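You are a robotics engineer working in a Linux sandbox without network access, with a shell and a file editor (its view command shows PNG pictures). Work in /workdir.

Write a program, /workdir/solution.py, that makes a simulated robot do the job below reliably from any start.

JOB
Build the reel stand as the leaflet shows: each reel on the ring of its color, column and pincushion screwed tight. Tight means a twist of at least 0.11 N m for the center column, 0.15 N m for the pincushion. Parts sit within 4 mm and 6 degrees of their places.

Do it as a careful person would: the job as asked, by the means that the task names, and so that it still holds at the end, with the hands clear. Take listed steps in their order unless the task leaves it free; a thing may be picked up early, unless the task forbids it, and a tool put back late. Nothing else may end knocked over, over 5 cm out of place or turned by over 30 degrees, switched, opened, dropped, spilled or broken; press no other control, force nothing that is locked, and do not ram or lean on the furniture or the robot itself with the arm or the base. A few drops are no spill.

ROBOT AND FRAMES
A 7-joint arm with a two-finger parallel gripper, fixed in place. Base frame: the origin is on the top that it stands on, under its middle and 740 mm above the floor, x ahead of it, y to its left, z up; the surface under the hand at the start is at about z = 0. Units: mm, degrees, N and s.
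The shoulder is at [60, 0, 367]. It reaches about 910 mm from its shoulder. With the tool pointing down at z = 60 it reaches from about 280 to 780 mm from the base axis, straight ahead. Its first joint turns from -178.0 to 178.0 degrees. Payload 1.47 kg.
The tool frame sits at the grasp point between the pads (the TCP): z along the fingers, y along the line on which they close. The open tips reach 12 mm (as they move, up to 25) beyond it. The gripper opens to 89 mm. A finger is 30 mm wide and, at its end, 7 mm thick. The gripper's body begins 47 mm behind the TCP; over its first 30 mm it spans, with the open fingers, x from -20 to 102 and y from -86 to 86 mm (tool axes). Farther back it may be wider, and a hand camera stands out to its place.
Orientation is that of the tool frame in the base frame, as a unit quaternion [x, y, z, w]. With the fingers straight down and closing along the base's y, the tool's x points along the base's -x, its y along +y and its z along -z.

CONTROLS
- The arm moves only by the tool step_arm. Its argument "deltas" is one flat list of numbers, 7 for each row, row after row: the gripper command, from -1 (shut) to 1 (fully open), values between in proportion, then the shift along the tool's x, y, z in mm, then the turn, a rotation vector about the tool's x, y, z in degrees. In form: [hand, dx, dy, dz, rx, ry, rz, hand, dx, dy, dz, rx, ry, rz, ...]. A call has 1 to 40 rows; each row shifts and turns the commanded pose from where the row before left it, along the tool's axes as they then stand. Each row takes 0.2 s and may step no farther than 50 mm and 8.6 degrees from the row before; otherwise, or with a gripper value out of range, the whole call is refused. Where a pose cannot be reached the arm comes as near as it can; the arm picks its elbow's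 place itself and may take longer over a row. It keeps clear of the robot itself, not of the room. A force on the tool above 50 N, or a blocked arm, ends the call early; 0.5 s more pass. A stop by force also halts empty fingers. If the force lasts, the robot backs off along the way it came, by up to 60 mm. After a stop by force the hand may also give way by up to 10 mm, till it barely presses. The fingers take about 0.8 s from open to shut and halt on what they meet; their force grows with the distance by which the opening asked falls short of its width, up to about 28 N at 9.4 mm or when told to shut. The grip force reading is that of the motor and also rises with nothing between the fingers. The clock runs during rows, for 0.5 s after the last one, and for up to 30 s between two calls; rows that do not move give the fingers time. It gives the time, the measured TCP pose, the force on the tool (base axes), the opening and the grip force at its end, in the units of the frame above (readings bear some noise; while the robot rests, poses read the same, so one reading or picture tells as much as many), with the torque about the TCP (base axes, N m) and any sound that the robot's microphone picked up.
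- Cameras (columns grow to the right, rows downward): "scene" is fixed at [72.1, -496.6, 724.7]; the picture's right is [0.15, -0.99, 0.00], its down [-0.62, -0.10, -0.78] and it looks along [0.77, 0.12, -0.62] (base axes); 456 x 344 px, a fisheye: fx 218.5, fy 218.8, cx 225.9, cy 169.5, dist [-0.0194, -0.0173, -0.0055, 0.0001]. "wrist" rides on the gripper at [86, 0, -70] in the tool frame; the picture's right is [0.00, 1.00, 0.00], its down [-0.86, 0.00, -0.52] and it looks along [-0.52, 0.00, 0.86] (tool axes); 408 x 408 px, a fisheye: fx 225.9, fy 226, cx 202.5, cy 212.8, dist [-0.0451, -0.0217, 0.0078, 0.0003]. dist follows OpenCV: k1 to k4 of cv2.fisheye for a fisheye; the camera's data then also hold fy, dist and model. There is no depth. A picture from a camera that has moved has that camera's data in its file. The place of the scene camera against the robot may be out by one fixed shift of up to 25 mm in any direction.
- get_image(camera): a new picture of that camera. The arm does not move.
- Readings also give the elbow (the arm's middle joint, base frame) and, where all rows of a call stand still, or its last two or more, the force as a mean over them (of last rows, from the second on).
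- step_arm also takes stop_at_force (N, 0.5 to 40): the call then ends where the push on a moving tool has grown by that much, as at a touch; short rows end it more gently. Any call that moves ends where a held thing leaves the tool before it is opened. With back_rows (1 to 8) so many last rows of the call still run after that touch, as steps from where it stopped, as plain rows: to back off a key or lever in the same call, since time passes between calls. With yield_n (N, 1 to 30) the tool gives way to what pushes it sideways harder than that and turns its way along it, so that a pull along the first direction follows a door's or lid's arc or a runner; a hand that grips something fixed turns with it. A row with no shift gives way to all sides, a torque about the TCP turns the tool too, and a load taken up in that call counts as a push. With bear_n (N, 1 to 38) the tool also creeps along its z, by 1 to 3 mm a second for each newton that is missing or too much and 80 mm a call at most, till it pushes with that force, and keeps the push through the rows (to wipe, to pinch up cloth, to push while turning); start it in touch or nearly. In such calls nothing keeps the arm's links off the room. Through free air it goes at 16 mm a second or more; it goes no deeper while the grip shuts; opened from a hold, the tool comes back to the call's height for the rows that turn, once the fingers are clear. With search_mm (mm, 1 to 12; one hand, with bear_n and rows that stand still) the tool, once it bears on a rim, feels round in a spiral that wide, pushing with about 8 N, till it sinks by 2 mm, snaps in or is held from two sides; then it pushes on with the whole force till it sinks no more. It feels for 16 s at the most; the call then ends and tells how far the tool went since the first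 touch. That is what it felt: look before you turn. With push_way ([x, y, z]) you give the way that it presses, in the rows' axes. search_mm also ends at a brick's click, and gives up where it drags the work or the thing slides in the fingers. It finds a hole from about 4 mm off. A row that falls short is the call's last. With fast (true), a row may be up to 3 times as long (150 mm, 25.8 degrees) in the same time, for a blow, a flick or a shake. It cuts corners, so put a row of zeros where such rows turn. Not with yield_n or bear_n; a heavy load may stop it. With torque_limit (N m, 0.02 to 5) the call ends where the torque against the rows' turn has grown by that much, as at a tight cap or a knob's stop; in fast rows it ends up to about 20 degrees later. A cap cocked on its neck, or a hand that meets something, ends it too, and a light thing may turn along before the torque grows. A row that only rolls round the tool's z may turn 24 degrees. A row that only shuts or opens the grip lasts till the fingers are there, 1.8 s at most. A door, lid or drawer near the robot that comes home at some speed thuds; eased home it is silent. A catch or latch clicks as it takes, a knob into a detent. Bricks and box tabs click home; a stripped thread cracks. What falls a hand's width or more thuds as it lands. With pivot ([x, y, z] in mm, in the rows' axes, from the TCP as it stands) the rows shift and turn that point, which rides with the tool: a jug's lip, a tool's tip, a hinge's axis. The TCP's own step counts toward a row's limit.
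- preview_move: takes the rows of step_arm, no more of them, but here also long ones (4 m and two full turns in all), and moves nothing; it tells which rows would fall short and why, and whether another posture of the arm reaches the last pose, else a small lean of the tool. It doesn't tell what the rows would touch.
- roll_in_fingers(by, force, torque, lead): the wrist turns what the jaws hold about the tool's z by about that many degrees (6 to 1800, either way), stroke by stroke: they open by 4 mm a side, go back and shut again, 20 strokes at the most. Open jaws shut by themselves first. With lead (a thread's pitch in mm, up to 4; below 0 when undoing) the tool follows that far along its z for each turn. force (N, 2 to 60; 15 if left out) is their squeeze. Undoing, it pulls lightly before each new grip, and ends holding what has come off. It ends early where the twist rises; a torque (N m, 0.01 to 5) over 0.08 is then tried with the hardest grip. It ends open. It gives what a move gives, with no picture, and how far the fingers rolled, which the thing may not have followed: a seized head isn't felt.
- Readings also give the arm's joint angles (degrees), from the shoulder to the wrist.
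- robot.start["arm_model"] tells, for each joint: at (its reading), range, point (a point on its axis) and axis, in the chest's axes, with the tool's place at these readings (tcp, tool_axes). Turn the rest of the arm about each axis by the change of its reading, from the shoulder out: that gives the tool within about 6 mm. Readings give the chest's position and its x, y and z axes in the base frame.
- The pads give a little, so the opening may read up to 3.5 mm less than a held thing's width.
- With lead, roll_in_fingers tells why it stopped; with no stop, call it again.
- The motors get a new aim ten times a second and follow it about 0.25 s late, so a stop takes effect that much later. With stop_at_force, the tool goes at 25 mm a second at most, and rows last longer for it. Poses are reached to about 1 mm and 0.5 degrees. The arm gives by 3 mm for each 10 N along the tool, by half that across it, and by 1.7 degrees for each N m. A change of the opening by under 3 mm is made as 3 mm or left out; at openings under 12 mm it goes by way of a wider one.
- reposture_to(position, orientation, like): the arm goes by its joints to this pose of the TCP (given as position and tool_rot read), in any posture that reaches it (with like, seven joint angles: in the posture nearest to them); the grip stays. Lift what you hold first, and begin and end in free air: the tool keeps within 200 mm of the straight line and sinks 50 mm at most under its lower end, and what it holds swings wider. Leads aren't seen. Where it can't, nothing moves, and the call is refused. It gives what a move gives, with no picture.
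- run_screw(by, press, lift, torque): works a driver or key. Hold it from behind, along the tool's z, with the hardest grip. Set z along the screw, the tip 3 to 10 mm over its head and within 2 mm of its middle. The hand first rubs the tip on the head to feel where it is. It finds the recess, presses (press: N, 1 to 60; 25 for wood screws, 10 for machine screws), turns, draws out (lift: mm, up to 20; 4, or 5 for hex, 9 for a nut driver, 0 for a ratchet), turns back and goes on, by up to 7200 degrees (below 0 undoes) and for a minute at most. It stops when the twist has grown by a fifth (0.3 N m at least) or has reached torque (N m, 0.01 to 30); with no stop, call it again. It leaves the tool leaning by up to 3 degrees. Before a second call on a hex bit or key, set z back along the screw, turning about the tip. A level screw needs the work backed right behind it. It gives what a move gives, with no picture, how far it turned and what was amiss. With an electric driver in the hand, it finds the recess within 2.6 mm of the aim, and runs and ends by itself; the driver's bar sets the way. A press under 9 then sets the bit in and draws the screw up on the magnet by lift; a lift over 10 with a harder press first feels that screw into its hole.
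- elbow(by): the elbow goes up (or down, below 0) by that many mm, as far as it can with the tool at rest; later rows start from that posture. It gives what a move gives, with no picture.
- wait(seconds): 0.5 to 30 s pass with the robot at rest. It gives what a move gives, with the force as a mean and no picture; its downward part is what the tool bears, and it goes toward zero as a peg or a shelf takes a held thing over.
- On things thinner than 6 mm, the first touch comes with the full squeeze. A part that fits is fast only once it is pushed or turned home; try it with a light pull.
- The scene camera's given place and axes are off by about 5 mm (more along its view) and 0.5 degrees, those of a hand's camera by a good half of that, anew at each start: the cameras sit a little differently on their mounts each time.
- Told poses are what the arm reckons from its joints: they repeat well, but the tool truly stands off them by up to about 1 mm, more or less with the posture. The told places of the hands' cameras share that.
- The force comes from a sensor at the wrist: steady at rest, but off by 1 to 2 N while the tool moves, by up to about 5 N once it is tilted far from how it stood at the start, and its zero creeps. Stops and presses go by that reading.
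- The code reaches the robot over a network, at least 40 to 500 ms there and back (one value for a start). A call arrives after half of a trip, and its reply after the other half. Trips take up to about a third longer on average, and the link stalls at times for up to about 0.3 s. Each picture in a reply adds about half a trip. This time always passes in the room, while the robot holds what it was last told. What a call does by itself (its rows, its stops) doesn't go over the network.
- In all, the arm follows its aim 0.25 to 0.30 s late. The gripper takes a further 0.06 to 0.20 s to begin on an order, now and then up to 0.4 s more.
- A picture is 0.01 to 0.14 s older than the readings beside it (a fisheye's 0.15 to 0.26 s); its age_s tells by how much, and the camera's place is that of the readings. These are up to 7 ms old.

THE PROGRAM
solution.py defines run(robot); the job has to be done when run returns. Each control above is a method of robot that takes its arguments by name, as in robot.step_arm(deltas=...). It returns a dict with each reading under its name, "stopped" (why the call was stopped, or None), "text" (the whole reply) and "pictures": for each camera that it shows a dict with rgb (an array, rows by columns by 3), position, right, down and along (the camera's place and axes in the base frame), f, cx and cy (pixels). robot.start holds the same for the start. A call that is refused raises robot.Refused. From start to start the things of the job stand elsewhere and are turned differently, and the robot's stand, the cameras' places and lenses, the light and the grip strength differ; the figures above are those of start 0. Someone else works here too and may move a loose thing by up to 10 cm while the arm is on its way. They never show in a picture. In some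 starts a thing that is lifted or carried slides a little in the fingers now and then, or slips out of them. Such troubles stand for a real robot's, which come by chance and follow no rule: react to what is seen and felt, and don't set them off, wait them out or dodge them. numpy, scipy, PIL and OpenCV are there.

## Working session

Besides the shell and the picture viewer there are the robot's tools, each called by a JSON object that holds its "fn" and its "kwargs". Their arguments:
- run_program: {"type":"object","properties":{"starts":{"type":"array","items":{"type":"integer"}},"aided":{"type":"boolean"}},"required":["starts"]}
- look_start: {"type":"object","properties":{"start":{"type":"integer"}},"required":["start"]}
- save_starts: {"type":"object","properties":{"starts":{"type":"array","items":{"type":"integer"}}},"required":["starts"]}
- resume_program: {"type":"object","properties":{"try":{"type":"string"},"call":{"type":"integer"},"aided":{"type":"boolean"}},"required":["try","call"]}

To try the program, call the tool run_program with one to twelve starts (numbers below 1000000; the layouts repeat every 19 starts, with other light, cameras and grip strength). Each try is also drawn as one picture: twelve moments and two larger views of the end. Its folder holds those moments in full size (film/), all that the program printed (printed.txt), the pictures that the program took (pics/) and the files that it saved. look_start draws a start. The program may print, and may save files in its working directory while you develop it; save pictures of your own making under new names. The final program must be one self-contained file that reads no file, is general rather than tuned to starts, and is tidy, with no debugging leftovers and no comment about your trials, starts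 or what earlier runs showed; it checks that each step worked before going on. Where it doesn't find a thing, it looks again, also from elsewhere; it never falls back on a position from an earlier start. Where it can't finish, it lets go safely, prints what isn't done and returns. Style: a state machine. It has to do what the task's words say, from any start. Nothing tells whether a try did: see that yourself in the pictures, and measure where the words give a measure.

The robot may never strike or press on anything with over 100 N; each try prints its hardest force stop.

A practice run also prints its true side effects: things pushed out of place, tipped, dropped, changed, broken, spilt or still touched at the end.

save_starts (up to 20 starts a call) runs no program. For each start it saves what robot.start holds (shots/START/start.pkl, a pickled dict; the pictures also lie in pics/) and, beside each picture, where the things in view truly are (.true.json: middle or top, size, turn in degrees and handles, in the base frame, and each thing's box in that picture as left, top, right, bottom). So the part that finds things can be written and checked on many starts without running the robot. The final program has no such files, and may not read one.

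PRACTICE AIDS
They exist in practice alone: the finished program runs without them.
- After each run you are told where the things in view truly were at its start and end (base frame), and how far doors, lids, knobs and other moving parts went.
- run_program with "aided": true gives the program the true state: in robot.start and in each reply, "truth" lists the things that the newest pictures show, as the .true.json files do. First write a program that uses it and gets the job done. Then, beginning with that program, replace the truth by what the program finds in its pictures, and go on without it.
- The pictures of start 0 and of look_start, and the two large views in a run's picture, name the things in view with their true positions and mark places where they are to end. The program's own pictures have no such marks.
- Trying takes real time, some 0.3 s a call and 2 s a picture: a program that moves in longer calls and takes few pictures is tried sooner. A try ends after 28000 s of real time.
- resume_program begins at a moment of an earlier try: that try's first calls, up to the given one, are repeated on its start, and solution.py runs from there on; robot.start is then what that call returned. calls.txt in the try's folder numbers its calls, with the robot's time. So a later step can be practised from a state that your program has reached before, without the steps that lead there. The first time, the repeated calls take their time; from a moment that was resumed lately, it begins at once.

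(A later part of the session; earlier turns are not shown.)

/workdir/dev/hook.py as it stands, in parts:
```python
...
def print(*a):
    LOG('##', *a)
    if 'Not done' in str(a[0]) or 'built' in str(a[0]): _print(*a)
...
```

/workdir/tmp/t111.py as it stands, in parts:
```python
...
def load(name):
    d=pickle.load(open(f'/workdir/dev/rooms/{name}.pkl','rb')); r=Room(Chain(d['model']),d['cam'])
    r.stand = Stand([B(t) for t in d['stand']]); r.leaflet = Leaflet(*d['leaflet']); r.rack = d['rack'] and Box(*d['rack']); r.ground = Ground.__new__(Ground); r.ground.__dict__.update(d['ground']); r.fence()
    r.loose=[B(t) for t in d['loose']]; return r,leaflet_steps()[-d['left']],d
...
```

{"fn": "run_program", "kwargs": {"starts": [1011,1012,1013,1014,1015,1016,1017,1018,1019,1020,1021,1022]}}

```text
start 1011: the program ran to its end; ended at 1499 s after 854 calls; force stops 0; side effects: none; picture: runs/066_start1011/film.png
truly, at the start (base frame, mm): brass rod middle [618.0, -338.0, 52.0], turned -1.0 degrees; cotton reel middle [601.0, -181.0, 23.0], turned 60.0 degrees; brass rod middle [568.0, -337.0, 52.0], turned -1.0 degrees; cotton reel middle [456.0, -268.0, 23.0], turned -23.0 degrees; brass rod middle [518.0, -337.0, 52.0], turned -1.0 degrees; cotton reel middle [693.0, -283.0, 17.0], turned 98.0 degrees; top plate middle [56.0, -296.0, 26.0], turned -178.0 degrees; thimble middle [104.0, -223.0, 19.0], turned 2.0 degrees; center column middle [158.0, -410.0, 13.0], turned -63.0 degrees; pincushion middle [170.0, -248.0, 31.0], turned 2.0 degrees; stand foot middle [330.0, -280.0, 21.0], turned 180.0 degrees; reel board middle [569.0, -297.0, 16.0], turned 179.0 degrees
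truly, at the end (base frame, mm): cotton reel middle [330.0, -322.0, 49.0], turned -155.0 degrees; cotton reel middle [294.0, -258.0, 49.0], turned -18.0 degrees; top plate middle [328.0, -280.0, 95.0], turned -179.0 degrees; thimble middle [330.0, -213.0, 37.0], turned 113.0 degrees; pincushion middle [329.0, -280.0, 127.0], turned -87.0 degrees; stand foot middle [329.0, -280.0, 21.0], turned 180.0 degrees; top parts board middle [101.0, -295.0, 9.0], turned -178.0 degrees; stand leaflet middle [125.0, -539.0, 133.0], turned -180.0 degrees; reel board middle [568.0, -297.0, 16.0], turned 179.0 degrees
centre column: in place, 0.7 mm and 0.3 degrees off, tightened with 0.31 N m
rod for the green reel: in place, 0.2 mm and 0.3 degrees off
rod for the red reel: in place, 0.2 mm and 0.2 degrees off
rod for the blue reel: in place, 0.1 mm and 0.4 degrees off
green reel: in place, 2.1 mm and 1.3 degrees off
red reel: in place, 1.6 mm and 0.1 degrees off
blue reel: in place, 1.1 mm and 0.4 degrees off
thimble: in place, 1.1 mm and 0.2 degrees off
top plate: in place, 1.0 mm and 0.4 degrees off
pincushion: in place, 1.4 mm and 0.3 degrees off, tightened with 0.29 N m
The reel stand is built.

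start 1012: the program ran to its end; ended at 1649 s after 1023 calls; force stops 0; side effects: none; picture: runs/066_start1012/film.png
truly, at the start (base frame, mm): brass rod middle [559.0, 92.0, 52.0], turned 45.0 degrees; cotton reel middle [418.0, 141.0, 27.0], turned 162.0 degrees; brass rod middle [523.0, 56.0, 52.0], turned 45.0 degrees; cotton reel middle [625.0, 46.0, 19.0], turned -127.0 degrees; brass rod middle [488.0, 21.0, 52.0], turned 45.0 degrees; cotton reel middle [585.0, 188.0, 23.0], turned 85.0 degrees; top plate middle [138.0, -286.0, 26.0], turned -135.0 degrees; thimble middle [122.0, -200.0, 19.0], turned 45.0 degrees; center column middle [231.0, -381.0, 13.0], turned -70.0 degrees; pincushion middle [187.0, -173.0, 31.0], turned 45.0 degrees; stand leaflet middle [340.0, -437.0, 133.0], turned -135.0 degrees; top parts board middle [170.0, -255.0, 9.0], turned -135.0 degrees; stand foot middle [325.0, -71.0, 21.0], turned -135.0 degrees; orange shorts middle [-85.0, -403.0, 42.0], its own corners (two of the hem, then the upper outer ends) [[-99.0, -350.0, 1.0], [-134.0, -433.0, 1.0], [-75.0, -447.0, 4.0], [-41.0, -411.0, 1.0]], the middle of its top edge [-19.0, -441.0, 2.0], 19% lying open
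truly, at the end (base frame, mm): cotton reel middle [355.0, -100.0, 49.0], turned -171.0 degrees; brass rod middle [355.0, -100.0, 54.0], turned -90.0 degrees; cotton reel middle [285.0, -83.0, 49.0], turned 166.0 degrees; top plate middle [325.0, -71.0, 95.0], turned -14.0 degrees; thimble middle [280.0, -24.0, 37.0], turned -114.0 degrees; center column middle [325.0, -71.0, 71.0], turned 15.0 degrees; pincushion middle [325.0, -71.0, 127.0], turned 76.0 degrees; stand foot middle [325.0, -71.0, 21.0], turned -135.0 degrees; top parts board middle [170.0, -255.0, 9.0], turned -135.0 degrees; stand leaflet middle [340.0, -437.0, 133.0], turned -135.0 degrees; reel board middle [495.0, 85.0, 16.0], turned -135.0 degrees; small neck band middle [671.0, 33.0, 2.0], its own corners [[590.0, 1.0, 1.0], [636.0, -46.0, 1.0], [639.0, -47.0, 2.0], [591.0, -1.0, 3.0]], 55% lying open
centre column: in place, 1.2 mm and 0.1 degrees off, tightened with 0.35 N m
rod for the green reel: in place, 0.1 mm and 0.3 degrees off
rod for the red reel: in place, 0.2 mm and 0.3 degrees off
rod for the blue reel: in place, 0.3 mm and 0.2 degrees off
green reel: in place, 0.9 mm and 0.1 degrees off
red reel: in place, 1.2 mm and 0.2 degrees off
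blue reel: in place, 0.9 mm and 0.2 degrees off
thimble: no clear way for the arm
thimble: no clear way for the arm
thimble: in place, 0.6 mm and 0.0 degrees off
top plate: in place, 0.7 mm and 0.4 degrees off
pincushion: in place, 0.4 mm and 0.6 degrees off, tightened with 0.39 N m
The reel stand is built.

start 1013: the program ran to its end; ended at 1400 s after 787 calls; force stops 0; side effects: none; picture: runs/066_start1013/film.png
truly, at the start (base frame, mm): brass rod middle [660.0, -330.0, 52.0], turned 0.0 degrees; cotton reel middle [748.0, -171.0, 23.0], turned 149.0 degrees; brass rod middle [610.0, -330.0, 52.0], turned 0.0 degrees; cotton reel middle [527.0, -196.0, 23.0], turned 165.0 degrees; brass rod middle [560.0, -330.0, 52.0], turned 0.0 degrees; cotton reel middle [748.0, -276.0, 23.0], turned -179.0 degrees; top plate middle [92.0, -287.0, 26.0], turned 179.0 degrees; thimble middle [142.0, -216.0, 19.0], turned -1.0 degrees; center column middle [221.0, -413.0, 13.0], turned -74.0 degrees; pincushion middle [207.0, -243.0, 31.0], turned -1.0 degrees; stand foot middle [380.0, -280.0, 21.0], turned 180.0 degrees; reel board middle [610.0, -290.0, 16.0], turned 180.0 degrees; top parts board middle [137.0, -287.0, 9.0], turned 179.0 degrees; stand leaflet middle [194.0, -556.0, 133.0], turned 177.0 degrees
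truly, at the end (base frame, mm): cotton reel middle [415.0, -258.0, 49.0], turned -91.0 degrees; cotton reel middle [344.0, -260.0, 49.0], turned -178.0 degrees; top plate middle [381.0, -280.0, 95.0], turned 180.0 degrees; thimble middle [381.0, -214.0, 37.0], turned 111.0 degrees; pincushion middle [380.0, -280.0, 127.0], turned 12.0 degrees; stand foot middle [380.0, -280.0, 21.0], turned 180.0 degrees; top parts board middle [137.0, -287.0, 9.0], turned 179.0 degrees; reel board middle [609.0, -290.0, 16.0], turned 180.0 degrees; stand leaflet middle [194.0, -556.0, 133.0], turned 177.0 degrees
centre column: in place, 1.0 mm and 0.2 degrees off, tightened with 0.33 N m
rod for the green reel: in place, 0.0 mm and 3.7 degrees off
rod for the red reel: in place, 0.1 mm and 0.3 degrees off
rod for the blue reel: in place, 0.2 mm and 0.3 degrees off
green reel: in place, 1.4 mm and 1.3 degrees off
red reel: in place, 1.7 mm and 0.5 degrees off
blue reel: in place, 0.5 mm and 0.8 degrees off
thimble: in place, 1.0 mm and 0.2 degrees off
top plate: in place, 1.1 mm and 0.5 degrees off
pincushion: in place, 0.7 mm and 0.4 degrees off, tightened with 0.46 N m
The reel stand is built.

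start 1014: the program ran to its end; ended at 1484 s after 809 calls; force stops 0; side effects: none; picture: runs/066_start1014/film.png
truly, at the start (base frame, mm): brass rod middle [638.0, 157.0, 52.0], turned 49.0 degrees; cotton reel middle [492.0, 226.0, 23.0], turned 15.0 degrees; brass rod middle [605.0, 120.0, 52.0], turned 49.0 degrees; cotton reel middle [444.0, 94.0, 27.0], turned -108.0 degrees; brass rod middle [572.0, 82.0, 52.0], turned 49.0 degrees; cotton reel middle [557.0, 309.0, 23.0], turned 83.0 degrees; top plate middle [209.0, -216.0, 26.0], turned -135.0 degrees; thimble middle [193.0, -129.0, 19.0], turned 45.0 degrees; center column middle [259.0, -302.0, 20.0], turned -126.0 degrees; pincushion middle [258.0, -103.0, 31.0], turned 45.0 degrees; stand leaflet middle [439.0, -342.0, 133.0], turned -133.0 degrees; stand foot middle [396.0, 0.0, 21.0], turned -135.0 degrees; top parts board middle [240.0, -184.0, 9.0], turned -135.0 degrees; reel board middle [575.0, 146.0, 16.0], turned -131.0 degrees; small neck band middle [741.0, 104.0, 2.0], its own corners [[660.0, 73.0, 1.0], [706.0, 25.0, 1.0], [709.0, 24.0, 2.0], [661.0, 70.0, 3.0]], 56% lying open
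truly, at the end (base frame, mm): cotton reel middle [406.0, 41.0, 49.0], turned 141.0 degrees; brass rod middle [407.0, 40.0, 54.0], turned -147.0 degrees; cotton reel middle [355.0, -10.0, 49.0], turned -10.0 degrees; top plate middle [395.0, 0.0, 95.0], turned -134.0 degrees; thimble middle [350.0, 45.0, 37.0], turned 150.0 degrees; pincushion middle [396.0, 0.0, 127.0], turned 77.0 degrees; stand foot middle [396.0, 0.0, 21.0], turned -135.0 degrees; reel board middle [575.0, 146.0, 16.0], turned -131.0 degrees; top parts board middle [240.0, -184.0, 9.0], turned -135.0 degrees; stand leaflet middle [439.0, -342.0, 133.0], turned -133.0 degrees; small neck band middle [741.0, 104.0, 2.0], its own corners [[660.0, 73.0, 1.0], [706.0, 25.0, 1.0], [709.0, 24.0, 2.0], [661.0, 70.0, 3.0]], 56% lying open
centre column: in place, 1.2 mm and 0.6 degrees off, tightened with 0.34 N m
rod for the green reel: in place, 0.1 mm and 0.3 degrees off
rod for the red reel: in place, 0.1 mm and 0.3 degrees off
rod for the blue reel: in place, 0.0 mm and 0.1 degrees off
green reel: in place, 1.3 mm and 0.2 degrees off
red reel: in place, 2.0 mm and 0.1 degrees off
blue reel: in place, 1.4 mm and 0.2 degrees off
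thimble: in place, 1.4 mm and 0.0 degrees off
top plate: in place, 1.4 mm and 0.2 degrees off
pincushion: in place, 0.5 mm and 0.4 degrees off, tightened with 0.36 N m
The reel stand is built.

start 1015: the program ran to its end; ended at 1656 s after 884 calls; force stops 0; side effects: none; picture: runs/066_start1015/film.png
truly, at the start (base frame, mm): brass rod middle [654.0, -333.0, 52.0], turned 2.0 degrees; cotton reel middle [704.0, -184.0, 23.0], turned 28.0 degrees; brass rod middle [604.0, -335.0, 52.0], turned 2.0 degrees; cotton reel middle [552.0, -197.0, 23.0], turned 149.0 degrees; brass rod middle [554.0, -337.0, 52.0], turned 2.0 degrees; cotton reel middle [732.0, -305.0, 17.0], turned 103.0 degrees; top plate middle [95.0, -306.0, 26.0], turned -178.0 degrees; thimble middle [142.0, -233.0, 19.0], turned 2.0 degrees; center column middle [194.0, -341.0, 21.0], turned -98.0 degrees; pincushion middle [208.0, -257.0, 31.0], turned 2.0 degrees; stand leaflet middle [139.0, -517.0, 133.0], turned 180.0 degrees; top parts board middle [140.0, -305.0, 9.0], turned -178.0 degrees; orange shorts middle [-145.0, -225.0, 42.0], its own corners (two of the hem, then the upper outer ends) [[-117.0, -177.0, 1.0], [-201.0, -211.0, 1.0], [-169.0, -263.0, 4.0], [-120.0, -262.0, 1.0]], the middle of its top edge [-125.0, -299.0, 2.0], 19% lying open
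truly, at the end (base frame, mm): brass rod middle [344.0, -260.0, 54.0], turned 46.0 degrees; cotton reel middle [415.0, -259.0, 49.0], turned -73.0 degrees; brass rod middle [415.0, -259.0, 54.0], turned 167.0 degrees; cotton reel middle [344.0, -260.0, 49.0], turned 129.0 degrees; top plate middle [379.0, -280.0, 95.0], turned 178.0 degrees; thimble middle [380.0, -214.0, 37.0], turned -108.0 degrees; center column middle [380.0, -280.0, 71.0], turned 160.0 degrees; pincushion middle [380.0, -280.0, 127.0], turned -28.0 degrees; stand foot middle [380.0, -280.0, 21.0], turned 180.0 degrees; reel board middle [603.0, -295.0, 16.0], turned -178.0 degrees; top parts board middle [140.0, -305.0, 9.0], turned -178.0 degrees; stand leaflet middle [139.0, -517.0, 133.0], turned 180.0 degrees; small neck band middle [697.0, -450.0, 2.0], its own corners [[618.0, -415.0, 1.0], [617.0, -481.0, 1.0], [618.0, -484.0, 2.0], [618.0, -418.0, 3.0]], 56% lying open
centre column: in place, 1.2 mm and 0.2 degrees off, tightened with 0.31 N m
rod for the green reel: in place, 0.3 mm and 0.2 degrees off
rod for the red reel: in place, 0.1 mm and 0.2 degrees off
rod for the blue reel: in place, 0.3 mm and 0.2 degrees off
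green reel: in place, 1.2 mm and 1.2 degrees off
red reel: it has moved
red reel: in place, 0.3 mm and 0.1 degrees off
blue reel: in place, 0.8 mm and 0.9 degrees off
thimble: in place, 1.6 mm and 0.1 degrees off
top plate: in place, 1.2 mm and 0.4 degrees off
pincushion: in place, 0.7 mm and 0.4 degrees off, tightened with 0.46 N m
The reel stand is built.

start 1016: the program ran to its end; ended at 1384 s after 782 calls; force stops 0; side effects: none; picture: runs/066_start1016/film.png
truly, at the start (base frame, mm): brass rod middle [610.0, -330.0, 52.0], turned 0.0 degrees; cotton reel middle [581.0, -247.0, 31.0], turned 173.0 degrees; brass rod middle [560.0, -330.0, 52.0], turned 0.0 degrees; cotton reel middle [512.0, -174.0, 17.0], turned 4.0 degrees; brass rod middle [510.0, -330.0, 52.0], turned 0.0 degrees; cotton reel middle [646.0, -287.0, 31.0], turned 20.0 degrees; top plate middle [45.0, -300.0, 26.0], turned 180.0 degrees; thimble middle [95.0, -228.0, 19.0], turned 0.0 degrees; center column middle [173.0, -398.0, 19.0], turned -131.0 degrees; pincushion middle [160.0, -255.0, 31.0], turned 0.0 degrees; stand leaflet middle [58.0, -559.0, 133.0], turned 178.0 degrees; top parts board middle [90.0, -300.0, 9.0], turned 180.0 degrees; stand foot middle [330.0, -280.0, 21.0], turned 180.0 degrees
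truly, at the end (base frame, mm): brass rod middle [294.0, -260.0, 54.0], turned 66.0 degrees; cotton reel middle [365.0, -258.0, 49.0], turned -67.0 degrees; cotton reel middle [331.0, -320.0, 49.0], turned 31.0 degrees; cotton reel middle [294.0, -260.0, 49.0], turned -70.0 degrees; top plate middle [330.0, -280.0, 95.0], turned -61.0 degrees; thimble middle [331.0, -212.0, 37.0], turned -111.0 degrees; pincushion middle [330.0, -279.0, 127.0], turned 15.0 degrees; stand foot middle [330.0, -279.0, 21.0], turned -180.0 degrees; reel board middle [560.0, -290.0, 16.0], turned -180.0 degrees; top parts board middle [90.0, -300.0, 9.0], turned 180.0 degrees; stand leaflet middle [58.0, -559.0, 133.0], turned 178.0 degrees; small neck band middle [647.0, -450.0, 2.0], its own corners [[568.0, -415.0, 1.0], [567.0, -481.0, 1.0], [568.0, -484.0, 2.0], [568.0, -418.0, 3.0]], 56% lying open
centre column: in place, 1.3 mm and 0.5 degrees off, tightened with 0.29 N m
rod for the green reel: in place, 0.2 mm and 0.2 degrees off
rod for the red reel: in place, 0.2 mm and 3.1 degrees off
rod for the blue reel: in place, 0.2 mm and 0.4 degrees off
green reel: in place, 1.0 mm and 1.6 degrees off
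red reel: in place, 0.6 mm and 0.2 degrees off
blue reel: in place, 0.9 mm and 0.3 degrees off
thimble: in place, 1.5 mm and 0.2 degrees off
top plate: in place, 1.1 mm and 0.1 degrees off
pincushion: in place, 0.5 mm and 0.5 degrees off, tightened with 0.49 N m
The thimble no longer shows at its place.
The reel stand is built.

start 1017: the program ran to its end; ended at 1359 s after 862 calls; force stops 0; side effects: none; picture: runs/066_start1017/film.png
truly, at the start (base frame, mm): brass rod middle [660.0, -330.0, 52.0], turned 0.0 degrees; cotton reel middle [747.0, -308.0, 23.0], turned 13.0 degrees; brass rod middle [610.0, -330.0, 52.0], turned 0.0 degrees; cotton reel middle [491.0, -398.0, 17.0], turned 101.0 degrees; brass rod middle [560.0, -330.0, 52.0], turned 0.0 degrees; cotton reel middle [627.0, -263.0, 31.0], turned 111.0 degrees; top plate middle [97.0, -284.0, 26.0], turned 177.0 degrees; thimble middle [151.0, -215.0, 19.0], turned -3.0 degrees; center column middle [250.0, -405.0, 13.0], turned -44.0 degrees; pincushion middle [214.0, -245.0, 31.0], turned -3.0 degrees; stand foot middle [380.0, -280.0, 21.0], turned 180.0 degrees; top parts board middle [142.0, -286.0, 9.0], turned 177.0 degrees; stand leaflet middle [140.0, -555.0, 133.0], turned -179.0 degrees; reel board middle [610.0, -290.0, 16.0], turned -180.0 degrees
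truly, at the end (base frame, mm): cotton reel middle [414.0, -257.0, 49.0], turned -159.0 degrees; brass rod middle [414.0, -257.0, 54.0], turned 166.0 degrees; cotton reel middle [344.0, -260.0, 49.0], turned 19.0 degrees; top plate middle [379.0, -278.0, 95.0], turned 179.0 degrees; thimble middle [379.0, -215.0, 37.0], turned 110.0 degrees; center column middle [379.0, -279.0, 71.0], turned 57.0 degrees; pincushion middle [379.0, -279.0, 127.0], turned -40.0 degrees; stand foot middle [379.0, -279.0, 21.0], turned 180.0 degrees; reel board middle [610.0, -290.0, 16.0], turned 180.0 degrees; top parts board middle [142.0, -286.0, 9.0], turned 177.0 degrees; small neck band middle [697.0, -450.0, 2.0], its own corners [[618.0, -415.0, 1.0], [617.0, -481.0, 1.0], [618.0, -484.0, 2.0], [618.0, -418.0, 3.0]], 56% lying open
centre column: in place, 1.5 mm and 0.1 degrees off, tightened with 0.28 N m
rod for the green reel: in place, 0.0 mm and 4.7 degrees off
rod for the red reel: in place, 0.4 mm and 3.6 degrees off
rod for the blue reel: in place, 0.2 mm and 0.2 degrees off
green reel: in place, 1.2 mm and 1.0 degrees off
red reel: in place, 1.8 mm and 0.2 degrees off
blue reel: in place, 1.1 mm and 0.2 degrees off
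thimble: in place, 2.4 mm and 0.0 degrees off
top plate: in place, 1.6 mm and 0.3 degrees off
pincushion: in place, 0.6 mm and 0.4 degrees off, tightened with 0.43 N m
The reel stand is built.

start 1018: the program ran to its end; ended at 2775 s after 1432 calls; force stops 0; side effects: none; picture: runs/066_start1018/film.png
truly, at the start (base frame, mm): brass rod middle [594.0, 198.0, 52.0], turned 45.0 degrees; cotton reel middle [511.0, 185.0, 31.0], turned 62.0 degrees; brass rod middle [559.0, 163.0, 52.0], turned 45.0 degrees; cotton reel middle [681.0, 168.0, 19.0], turned -108.0 degrees; brass rod middle [523.0, 127.0, 52.0], turned 45.0 degrees; cotton reel middle [469.0, 266.0, 26.0], turned 178.0 degrees; top plate middle [180.0, -173.0, 26.0], turned -127.0 degrees; thimble middle [153.0, -89.0, 19.0], turned 53.0 degrees; center column middle [215.0, -265.0, 21.0], turned 172.0 degrees; pincushion middle [214.0, -54.0, 31.0], turned 53.0 degrees; reel board middle [530.0, 191.0, 16.0], turned -135.0 degrees; stand foot middle [361.0, 35.0, 21.0], turned -135.0 degrees; grey cardigan middle [709.0, 434.0, 28.0], its own corners (two of the hem, then the upper outer ends) [[768.0, 481.0, 3.0], [704.0, 329.0, 3.0], [670.0, 396.0, 5.0], [671.0, 475.0, 2.0]], the middle of its top edge [770.0, 413.0, 2.0], 16% lying open
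truly, at the end (base frame, mm): cotton reel middle [370.0, 76.0, 49.0], turned -175.0 degrees; brass rod middle [370.0, 77.0, 54.0], turned -150.0 degrees; cotton reel middle [390.0, 8.0, 49.0], turned -130.0 degrees; brass rod middle [389.0, 8.0, 54.0], turned -80.0 degrees; cotton reel middle [321.0, 24.0, 49.0], turned 82.0 degrees; top plate middle [360.0, 36.0, 95.0], turned -136.0 degrees; center column middle [360.0, 36.0, 71.0], turned 41.0 degrees; pincushion middle [360.0, 36.0, 127.0], turned 66.0 degrees; stand foot middle [360.0, 36.0, 21.0], turned -135.0 degrees; reel board middle [530.0, 191.0, 16.0], turned -135.0 degrees; top parts board middle [207.0, -137.0, 9.0], turned -127.0 degrees; stand leaflet middle [364.0, -331.0, 133.0], turned -137.0 degrees; small neck band middle [709.0, 142.0, 2.0], its own corners [[627.0, 117.0, 1.0], [669.0, 66.0, 1.0], [671.0, 65.0, 2.0], [628.0, 115.0, 3.0]], 57% lying open
centre column: the arm was stopped (the held thing left the tool; the commanded pose is now the measured one)
centre column: in place, 1.3 mm and 0.2 degrees off, tightened with 0.30 N m
rod for the green reel: in place, 0.1 mm and 0.3 degrees off
rod for the red reel: in place, 0.4 mm and 0.3 degrees off
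rod for the blue reel: in place, 0.1 mm and 0.2 degrees off
green reel: the arm was stopped (stopped in row 4: the held thing left the tool; the commanded pose is now the measured one)
green reel: in place, 1.1 mm and 1.7 degrees off
red reel: in place, 1.3 mm and 0.4 degrees off
blue reel: in place, 0.6 mm and 0.5 degrees off
thimble: in place, 1.3 mm and 0.1 degrees off
top plate: it is not to be seen
top plate: it is not to be seen
top plate: it is not to be seen
top plate: in place, 0.1 mm and 0.4 degrees off
pincushion: in place, 0.2 mm and 0.1 degrees off, tightened with 0.30 N m
The reel stand is built.

start 1019: the program ran to its end; ended at 1594 s after 862 calls; force stops 0; side effects: none; picture: runs/066_start1019/film.png
truly, at the start (base frame, mm): brass rod middle [560.0, -330.0, 52.0], turned 0.0 degrees; cotton reel middle [511.0, -172.0, 23.0], turned 178.0 degrees; brass rod middle [510.0, -330.0, 52.0], turned 0.0 degrees; cotton reel middle [436.0, -186.0, 17.0], turned -171.0 degrees; brass rod middle [460.0, -330.0, 52.0], turned 0.0 degrees; cotton reel middle [504.0, -276.0, 31.0], turned -132.0 degrees; top plate middle [-1.0, -308.0, 26.0], turned 179.0 degrees; thimble middle [50.0, -237.0, 19.0], turned -1.0 degrees; center column middle [249.0, -407.0, 13.0], turned -89.0 degrees; pincushion middle [115.0, -265.0, 31.0], turned -1.0 degrees; reel board middle [510.0, -290.0, 16.0], turned -180.0 degrees; stand foot middle [280.0, -280.0, 21.0], turned 180.0 degrees; small neck band middle [597.0, -450.0, 2.0], its own corners [[518.0, -415.0, 1.0], [517.0, -481.0, 1.0], [518.0, -484.0, 2.0], [518.0, -418.0, 3.0]], 56% lying open; grey cardigan middle [809.0, -245.0, 28.0], its own corners (two of the hem, then the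 upper outer ends) [[883.0, -253.0, 3.0], [730.0, -315.0, 3.0], [754.0, -244.0, 5.0], [811.0, -188.0, 2.0]], the middle of its top edge [836.0, -303.0, 2.0], 16% lying open
truly, at the end (base frame, mm): brass rod middle [243.0, -261.0, 54.0], turned -49.0 degrees; cotton reel middle [314.0, -258.0, 49.0], turned -49.0 degrees; brass rod middle [314.0, -258.0, 54.0], turned 170.0 degrees; cotton reel middle [281.0, -321.0, 49.0], turned -56.0 degrees; cotton reel middle [243.0, -261.0, 49.0], turned 146.0 degrees; top plate middle [280.0, -280.0, 95.0], turned -179.0 degrees; thimble middle [278.0, -215.0, 37.0], turned -112.0 degrees; pincushion middle [279.0, -280.0, 127.0], turned -15.0 degrees; stand foot middle [279.0, -280.0, 21.0], turned 180.0 degrees; reel board middle [510.0, -290.0, 16.0], turned -180.0 degrees; top parts board middle [44.0, -308.0, 9.0], turned 179.0 degrees; small neck band middle [597.0, -450.0, 2.0], its own corners [[518.0, -415.0, 1.0], [517.0, -481.0, 1.0], [518.0, -484.0, 2.0], [518.0, -418.0, 3.0]], 56% lying open
centre column: in place, 0.9 mm and 0.4 degrees off, tightened with 0.36 N m
rod for the green reel: in place, 0.2 mm and 0.3 degrees off
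rod for the red reel: in place, 0.2 mm and 0.4 degrees off
rod for the blue reel: in place, 0.3 mm and 2.3 degrees off
green reel: it has moved
green reel: in place, 1.2 mm and 1.3 degrees off
red reel: in place, 1.0 mm and 0.6 degrees off
blue reel: in place, 1.0 mm and 0.7 degrees off
thimble: in place, 1.7 mm and 0.1 degrees off
top plate: in place, 0.7 mm and 0.4 degrees off
pincushion: in place, 1.0 mm and 0.5 degrees off, tightened with 0.38 N m
The reel stand is built.

start 1020: the program ran to its end; ended at 1318 s after 782 calls; force stops 0; side effects: none; picture: runs/066_start1020/film.png
truly, at the start (base frame, mm): cotton reel middle [651.0, -189.0, 23.0], turned 113.0 degrees; cotton reel middle [486.0, -224.0, 17.0], turned 90.0 degrees; brass rod middle [560.0, -330.0, 52.0], turned 0.0 degrees; cotton reel middle [725.0, -255.0, 23.0], turned 148.0 degrees; top plate middle [101.0, -282.0, 26.0], turned -172.0 degrees; thimble middle [140.0, -203.0, 19.0], turned 8.0 degrees; center column middle [209.0, -357.0, 21.0], turned 176.0 degrees; pincushion middle [208.0, -221.0, 31.0], turned 8.0 degrees; stand leaflet middle [122.0, -523.0, 133.0], turned -177.0 degrees; top parts board middle [145.0, -275.0, 9.0], turned -172.0 degrees; stand foot middle [380.0, -280.0, 21.0], turned -180.0 degrees
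truly, at the end (base frame, mm): cotton reel middle [414.0, -258.0, 49.0], turned -117.0 degrees; cotton reel middle [343.0, -260.0, 49.0], turned 56.0 degrees; top plate middle [380.0, -279.0, 95.0], turned 180.0 degrees; thimble middle [379.0, -214.0, 37.0], turned 117.0 degrees; pincushion middle [379.0, -279.0, 127.0], turned 30.0 degrees; stand foot middle [379.0, -279.0, 21.0], turned 180.0 degrees; top parts board middle [145.0, -275.0, 9.0], turned -172.0 degrees; reel board middle [610.0, -290.0, 16.0], turned 180.0 degrees; stand leaflet middle [122.0, -523.0, 133.0], turned -177.0 degrees
centre column: in place, 0.9 mm and 0.2 degrees off, tightened with 0.37 N m
rod for the green reel: in place, 0.2 mm and 0.3 degrees off
rod for the red reel: in place, 0.1 mm and 0.2 degrees off
rod for the blue reel: in place, 0.0 mm and 0.2 degrees off
green reel: in place, 1.3 mm and 1.3 degrees off
red reel: in place, 0.7 mm and 0.5 degrees off
blue reel: in place, 1.0 mm and 0.9 degrees off
thimble: in place, 1.7 mm and 0.0 degrees off
top plate: in place, 1.0 mm and 0.1 degrees off
pincushion: in place, 0.5 mm and 0.2 degrees off, tightened with 0.34 N m
The reel stand is built.

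start 1021: the program ran to its end; ended at 1820 s after 957 calls; force stops 0; side effects: none; picture: runs/066_start1021/film.png
truly, at the start (base frame, mm): brass rod middle [280.0, 510.0, 52.0], turned 90.0 degrees; cotton reel middle [174.0, 466.0, 31.0], turned -152.0 degrees; brass rod middle [280.0, 460.0, 52.0], turned 90.0 degrees; cotton reel middle [241.0, 390.0, 31.0], turned -136.0 degrees; brass rod middle [280.0, 410.0, 52.0], turned 90.0 degrees; cotton reel middle [215.0, 584.0, 17.0], turned -173.0 degrees; top plate middle [250.0, -55.0, 26.0], turned -90.0 degrees; thimble middle [178.0, -5.0, 19.0], turned 90.0 degrees; center column middle [373.0, -11.0, 13.0], turned 144.0 degrees; pincushion middle [357.0, 86.0, 28.0], turned 11.0 degrees; stand foot middle [230.0, 230.0, 21.0], turned -90.0 degrees; reel board middle [240.0, 460.0, 16.0], turned -90.0 degrees; stand leaflet middle [505.0, -8.0, 133.0], turned -94.0 degrees; top parts board middle [250.0, -10.0, 9.0], turned -90.0 degrees; small neck band middle [400.0, 548.0, 2.0], its own corners [[365.0, 468.0, 1.0], [431.0, 468.0, 1.0], [434.0, 469.0, 2.0], [367.0, 468.0, 3.0]], 56% lying open
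truly, at the end (base frame, mm): brass rod middle [209.0, 195.0, 54.0], turned 30.0 degrees; cotton reel middle [209.0, 266.0, 49.0], turned -33.0 degrees; cotton reel middle [271.0, 230.0, 49.0], turned -153.0 degrees; cotton reel middle [210.0, 195.0, 49.0], turned -124.0 degrees; top plate middle [230.0, 230.0, 95.0], turned 30.0 degrees; thimble middle [164.0, 230.0, 37.0], turned -3.0 degrees; center column middle [230.0, 230.0, 71.0], turned 146.0 degrees; pincushion middle [230.0, 230.0, 127.0], turned -123.0 degrees; stand foot middle [230.0, 230.0, 21.0], turned -90.0 degrees; top parts board middle [250.0, -10.0, 9.0], turned -90.0 degrees; stand leaflet middle [505.0, -8.0, 133.0], turned -94.0 degrees; reel board middle [240.0, 460.0, 16.0], turned -90.0 degrees
centre column: no clear way for the arm
centre column: in place, 1.2 mm and 0.4 degrees off, tightened with 0.40 N m
rod for the green reel: in place, 0.2 mm and 0.2 degrees off
rod for the red reel: in place, 0.2 mm and 0.2 degrees off
rod for the blue reel: in place, 0.0 mm and 0.2 degrees off
green reel: in place, 0.5 mm and 1.2 degrees off
red reel: in place, 0.8 mm and 0.1 degrees off
blue reel: in place, 1.4 mm and 1.2 degrees off
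thimble: in place, 1.5 mm and 0.2 degrees off
top plate: in place, 0.5 mm and 0.2 degrees off
pincushion: in place, 0.7 mm and 0.5 degrees off, tightened with 0.36 N m
The reel stand is built.

start 1022: the program ran to its end; ended at 1444 s after 910 calls; force stops 0; side effects: none; picture: runs/066_start1022/film.png
truly, at the start (base frame, mm): brass rod middle [330.0, 560.0, 52.0], turned 90.0 degrees; cotton reel middle [182.0, 650.0, 23.0], turned 127.0 degrees; brass rod middle [330.0, 510.0, 52.0], turned 90.0 degrees; cotton reel middle [345.0, 380.0, 17.0], turned 18.0 degrees; brass rod middle [330.0, 460.0, 52.0], turned 90.0 degrees; cotton reel middle [196.0, 491.0, 27.0], turned 125.0 degrees; top plate middle [288.0, -4.0, 26.0], turned -93.0 degrees; thimble middle [219.0, 50.0, 19.0], turned 87.0 degrees; center column middle [307.0, 180.0, 15.0], turned -68.0 degrees; pincushion middle [250.0, 113.0, 31.0], turned 87.0 degrees; stand leaflet middle [539.0, 42.0, 133.0], turned -83.0 degrees; top parts board middle [291.0, 41.0, 9.0], turned -93.0 degrees; stand foot middle [280.0, 280.0, 21.0], turned -90.0 degrees
truly, at the end (base frame, mm): brass rod middle [260.0, 244.0, 54.0], turned 22.0 degrees; cotton reel middle [259.0, 315.0, 49.0], turned -101.0 degrees; cotton reel middle [321.0, 281.0, 49.0], turned 107.0 degrees; cotton reel middle [260.0, 243.0, 49.0], turned 110.0 degrees; top plate middle [280.0, 280.0, 95.0], turned 29.0 degrees; thimble middle [215.0, 281.0, 37.0], turned -141.0 degrees; pincushion middle [280.0, 280.0, 127.0], turned 107.0 degrees; stand foot middle [280.0, 280.0, 21.0], turned -90.0 degrees; reel board middle [290.0, 510.0, 16.0], turned -90.0 degrees; top parts board middle [291.0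, 41.0, 9.0], turned -93.0 degrees; stand leaflet middle [539.0, 42.0, 133.0], turned -83.0 degrees; small neck band middle [450.0, 598.0, 2.0], its own corners [[415.0, 518.0, 1.0], [481.0, 518.0, 1.0], [484.0, 519.0, 2.0], [417.0, 518.0, 3.0]], 56% lying open
centre column: in place, 1.2 mm and 0.4 degrees off, tightened with 0.31 N m
rod for the green reel: in place, 0.2 mm and 0.6 degrees off
rod for the red reel: in place, 0.1 mm and 0.1 degrees off
rod for the blue reel: in place, 0.3 mm and 0.2 degrees off
green reel: in place, 1.1 mm and 0.5 degrees off
red reel: in place, 1.3 mm and 0.2 degrees off
blue reel: in place, 1.9 mm and 0.7 degrees off
thimble: in place, 1.0 mm and 0.0 degrees off
top plate: in place, 0.7 mm and 0.3 degrees off
pincushion: in place, 0.8 mm and 0.5 degrees off, tightened with 0.46 N m
The reel stand is built.
```

```bash
cd /workdir; ls runs/066_start1018 runs/066_start1018/film; python3 -c "
from PIL import Image
print(Image.open('runs/066_start1018/film.png').size)
import glob
for f in sorted(glob.glob('runs/066_start1018/film/*'))[-4:]:
    if f.endswith('png'): print(f, Image.open(f).size)
"; ls runs/066_start1018/pics | tail -8; cat tmp/t80.py
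```

```text
runs/066_start1018:
calls.txt
film
film.png
pics
printed.txt
solution.py

runs/066_start1018/film:
00_0s.png
01_48s.png
02_143s.png
03_230s.png
04_402s.png
05_617s.png
06_940s.png
07_1158s.png
08_1440s.png
09_1783s.png
10_2466s.png
11_2775s.png
(1280, 1000)
runs/066_start1018/film/08_1440s.png (640, 400)
runs/066_start1018/film/09_1783s.png (640, 400)
runs/066_start1018/film/10_2466s.png (640, 400)
runs/066_start1018/film/11_2775s.png (640, 400)
982_wrist.json
982_wrist.png
985_wrist.json
985_wrist.png
995_wrist.json
995_wrist.png
998_wrist.json
998_wrist.png
import json,glob,sys,numpy as np,cv2
run,a,b=sys.argv[1],int(sys.argv[2]),int(sys.argv[3])
fs=sorted(glob.glob(f'/workdir/runs/{run}/pics/*wrist.json'),key=lambda f:int(f.split('/')[-1].split('_')[0]))
calls=[l.split() for l in open(f'/workdir/runs/{run}/calls.txt')]
gi=[c for c in calls if c[-1]=='get_image']; ims=[]
for f,c in list(zip(fs[::-1],gi[::-1]))[::-1]:
    if a<=int(c[0])<=b:
        d=json.load(open(f)); p=np.array(d['position']); al=np.array(d['along']); t=p-al*p[2]/al[2] if al[2]<0 else p*0
        print(c[0],c[1],*p.round().astype(int),'>',*t.round().astype(int)[:2],end=' | ')
        im=cv2.imread(f[:-4]+'png'); cv2.putText(im,c[0],(5,25),0,0.8,(0,255,255),2); ims.append(im)
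W=int(sys.argv[4]) if len(sys.argv)>4 else 4
while len(ims)%W: ims.append(ims[0]*0)
cv2.imwrite('/workdir/tmp/m.png',np.vstack([np.hstack(ims[i:i+W]) for i in range(0,len(ims),W)]))
```

View /workdir/runs/066_start1018/film.png

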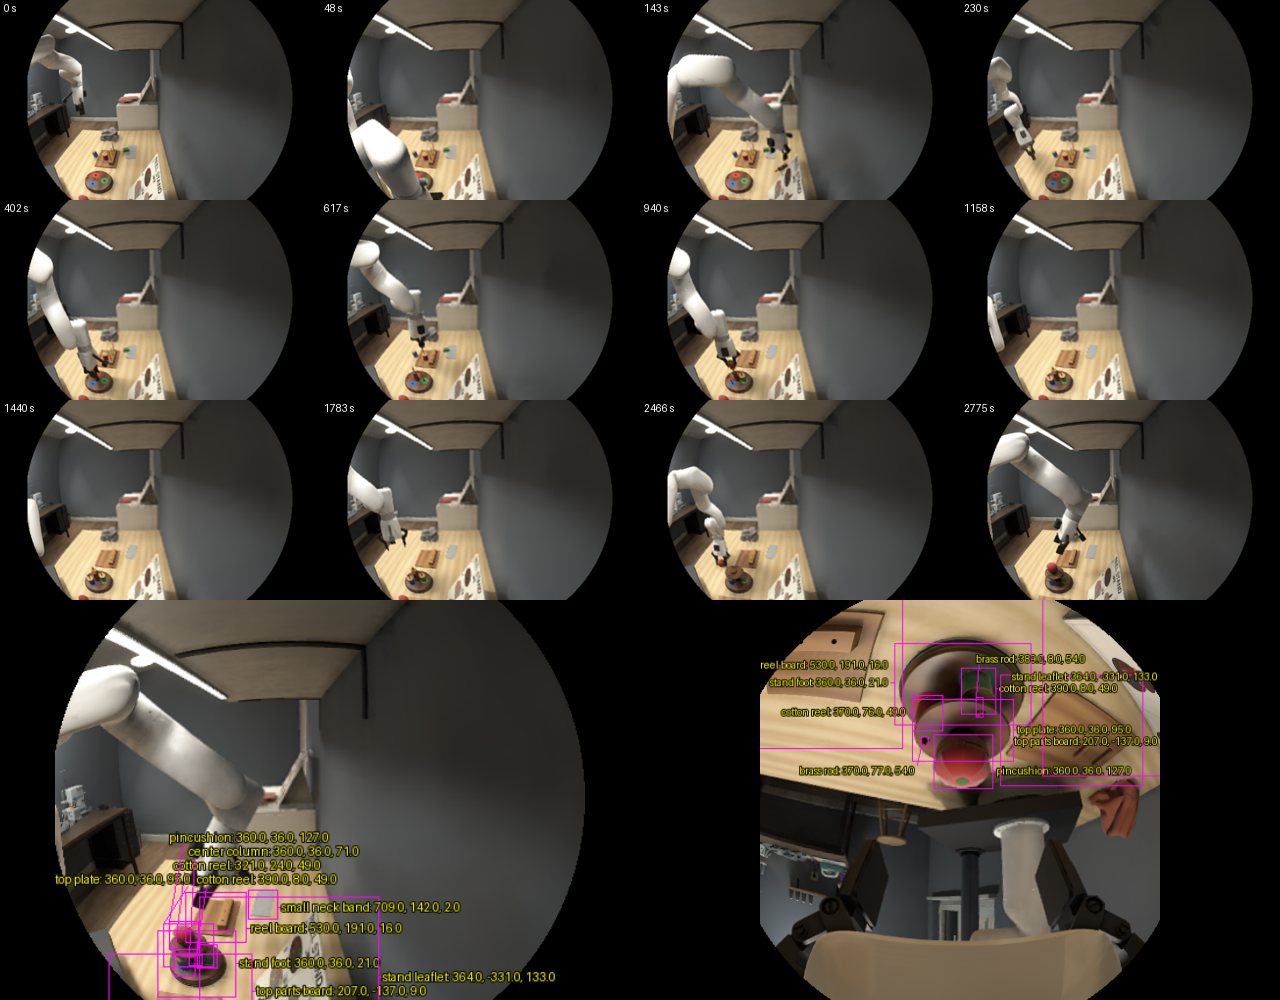

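```bash
cd /workdir && cat > tmp/t128.py <<'EOF'
import json,glob,sys,re,numpy as np,cv2
rows=[]
for run in sys.argv[1:]:
    fs=sorted(glob.glob(f'/workdir/runs/{run}/pics/*wrist.json'),key=lambda f:int(f.split('/')[-1].split('_')[0]))[-4:]
    D=[json.load(open(f)) for f in fs]
    A=np.zeros((3,3)); b=np.zeros(3)
    ims=[]
    for f,d in zip(fs,D):
        im=cv2.imread(f[:-4]+'png'); 
        im=cv2.resize(im[40:250,98:308],(250,250),interpolation=cv2.INTER_CUBIC)
        im=(255*(im/255.)**0.7).astype(np.uint8)
        ims.append(im)
    cv2.putText(ims[0],run[-4:],(5,20),0,0.6,(0,255,255),2)
    rows.append(np.hstack(ims))
h=(len(rows)+1)//2
while len(rows)<2*h: rows.append(rows[0]*0)
cv2.imwrite('/workdir/tmp/m.png',np.hstack([np.vstack(rows[:h]),np.vstack(rows[h:])]))
EOF
python3 tmp/t128.py $(cd runs; ls -d 066_*); ls runs/066_start1018/pics | wc -l; grep -c get_image runs/066_start1018/calls.txt
```

```text
552
274
```

View /workdir/tmp/m.png

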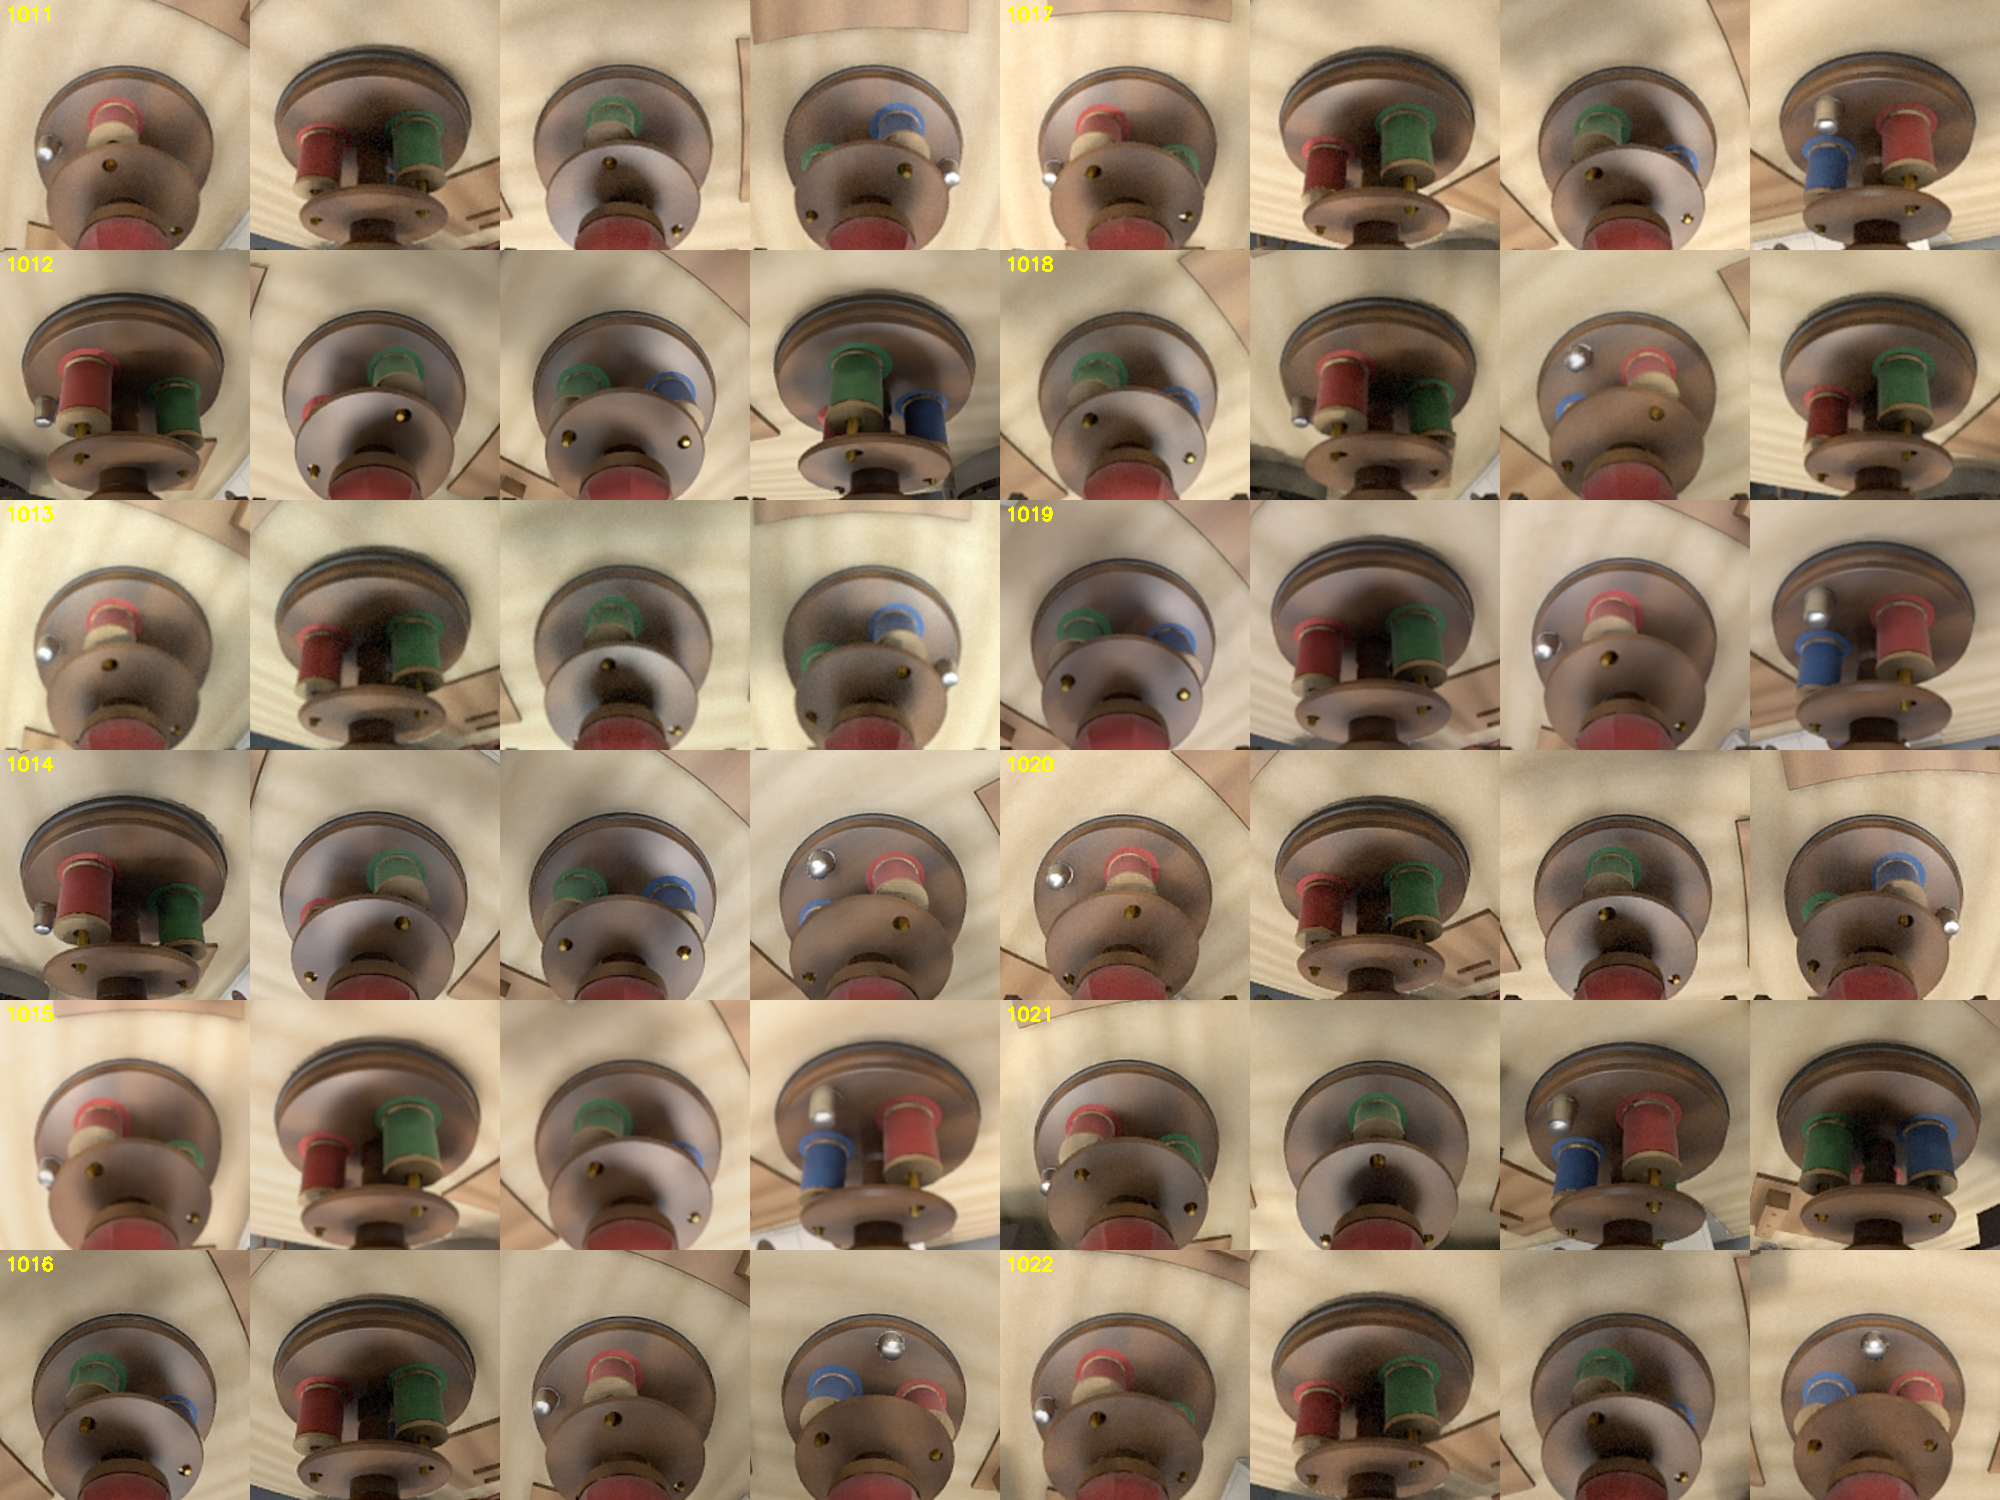

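```bash
cd /workdir && cp solution.py tmp/solution_066.py && grep get_image runs/066_start1018/calls.txt | awk '$2>1250 && $2<1720 {printf "%s:%s ", $1,$2}'; echo; head -3 runs/066_start1018/calls.txt; python3 tmp/t80.py 066_start1018 760 860 5
```

```text
842:1251.6 845:1274.1 848:1277.7 852:1283.8 857:1312.4 861:1316.1 865:1320.6 872:1346.7 875:1350.5 878:1353.9 882:1373.8 885:1379.3 888:1383.1 895:1411.7 898:1415.0 902:1421.5 909:1447.4 912:1451.2 915:1454.6 919:1478.7 922:1481.7 925:1484.2 935:1511.5 938:1514.0 942:1518.1 946:1542.5 949:1546.5 953:1552.6 956:1566.9 960:1572.8 963:1576.6 970:1602.3 973:1606.4 976:1609.9 979:1638.4 982:1642.2 986:1648.3 991:1675.4 994:1678.3 998:1682.7 1002:1702.7 1005:1705.4 1008:1708.5 
1 0.8 s step_arm
2 0.9 s get_image
3 4.6 s reposture_to
764 1108.4 238 -273 185 > 163 -142 | 767 1111.0 327 -119 166 > 134 -189 | 770 1114.3 61 -272 165 > 219 -140 | 778 1124.6 243 -273 140 > 164 -151 | 784 1134.0 236 -262 192 > 127 -95 | 790 1143.0 90 -426 115 > 79 -307 | 802 1159.2 122 -397 204 > 73 -311 | 805 1163.2 -46 -325 184 > 103 -326 | 809 1169.4 179 -243 184 > 64 -340 | 812 1185.0 177 -360 239 > 67 -320 | 816 1190.8 -62 -273 211 > 98 -331 | 819 1194.6 108 -476 211 > 77 -308 | 822 1213.0 275 -259 210 > 190 -110 | 825 1215.6 381 -60 174 > 177 -134 | 829 1219.5 101 -294 174 > 210 -107 | 836 1244.4 602 133 239 > 512 209 | 839 1248.2 601 331 211 > 515 184 | 842 1251.6 407 297 211 > 537 187 | 845 1274.1 543 102 174 > 342 29 | 848 1277.7 335 -115 210 > 365 54 | 852 1283.8 284 168 210 > 371 20 | 857 1312.4 144 -272 140 > -15 4 | 
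```

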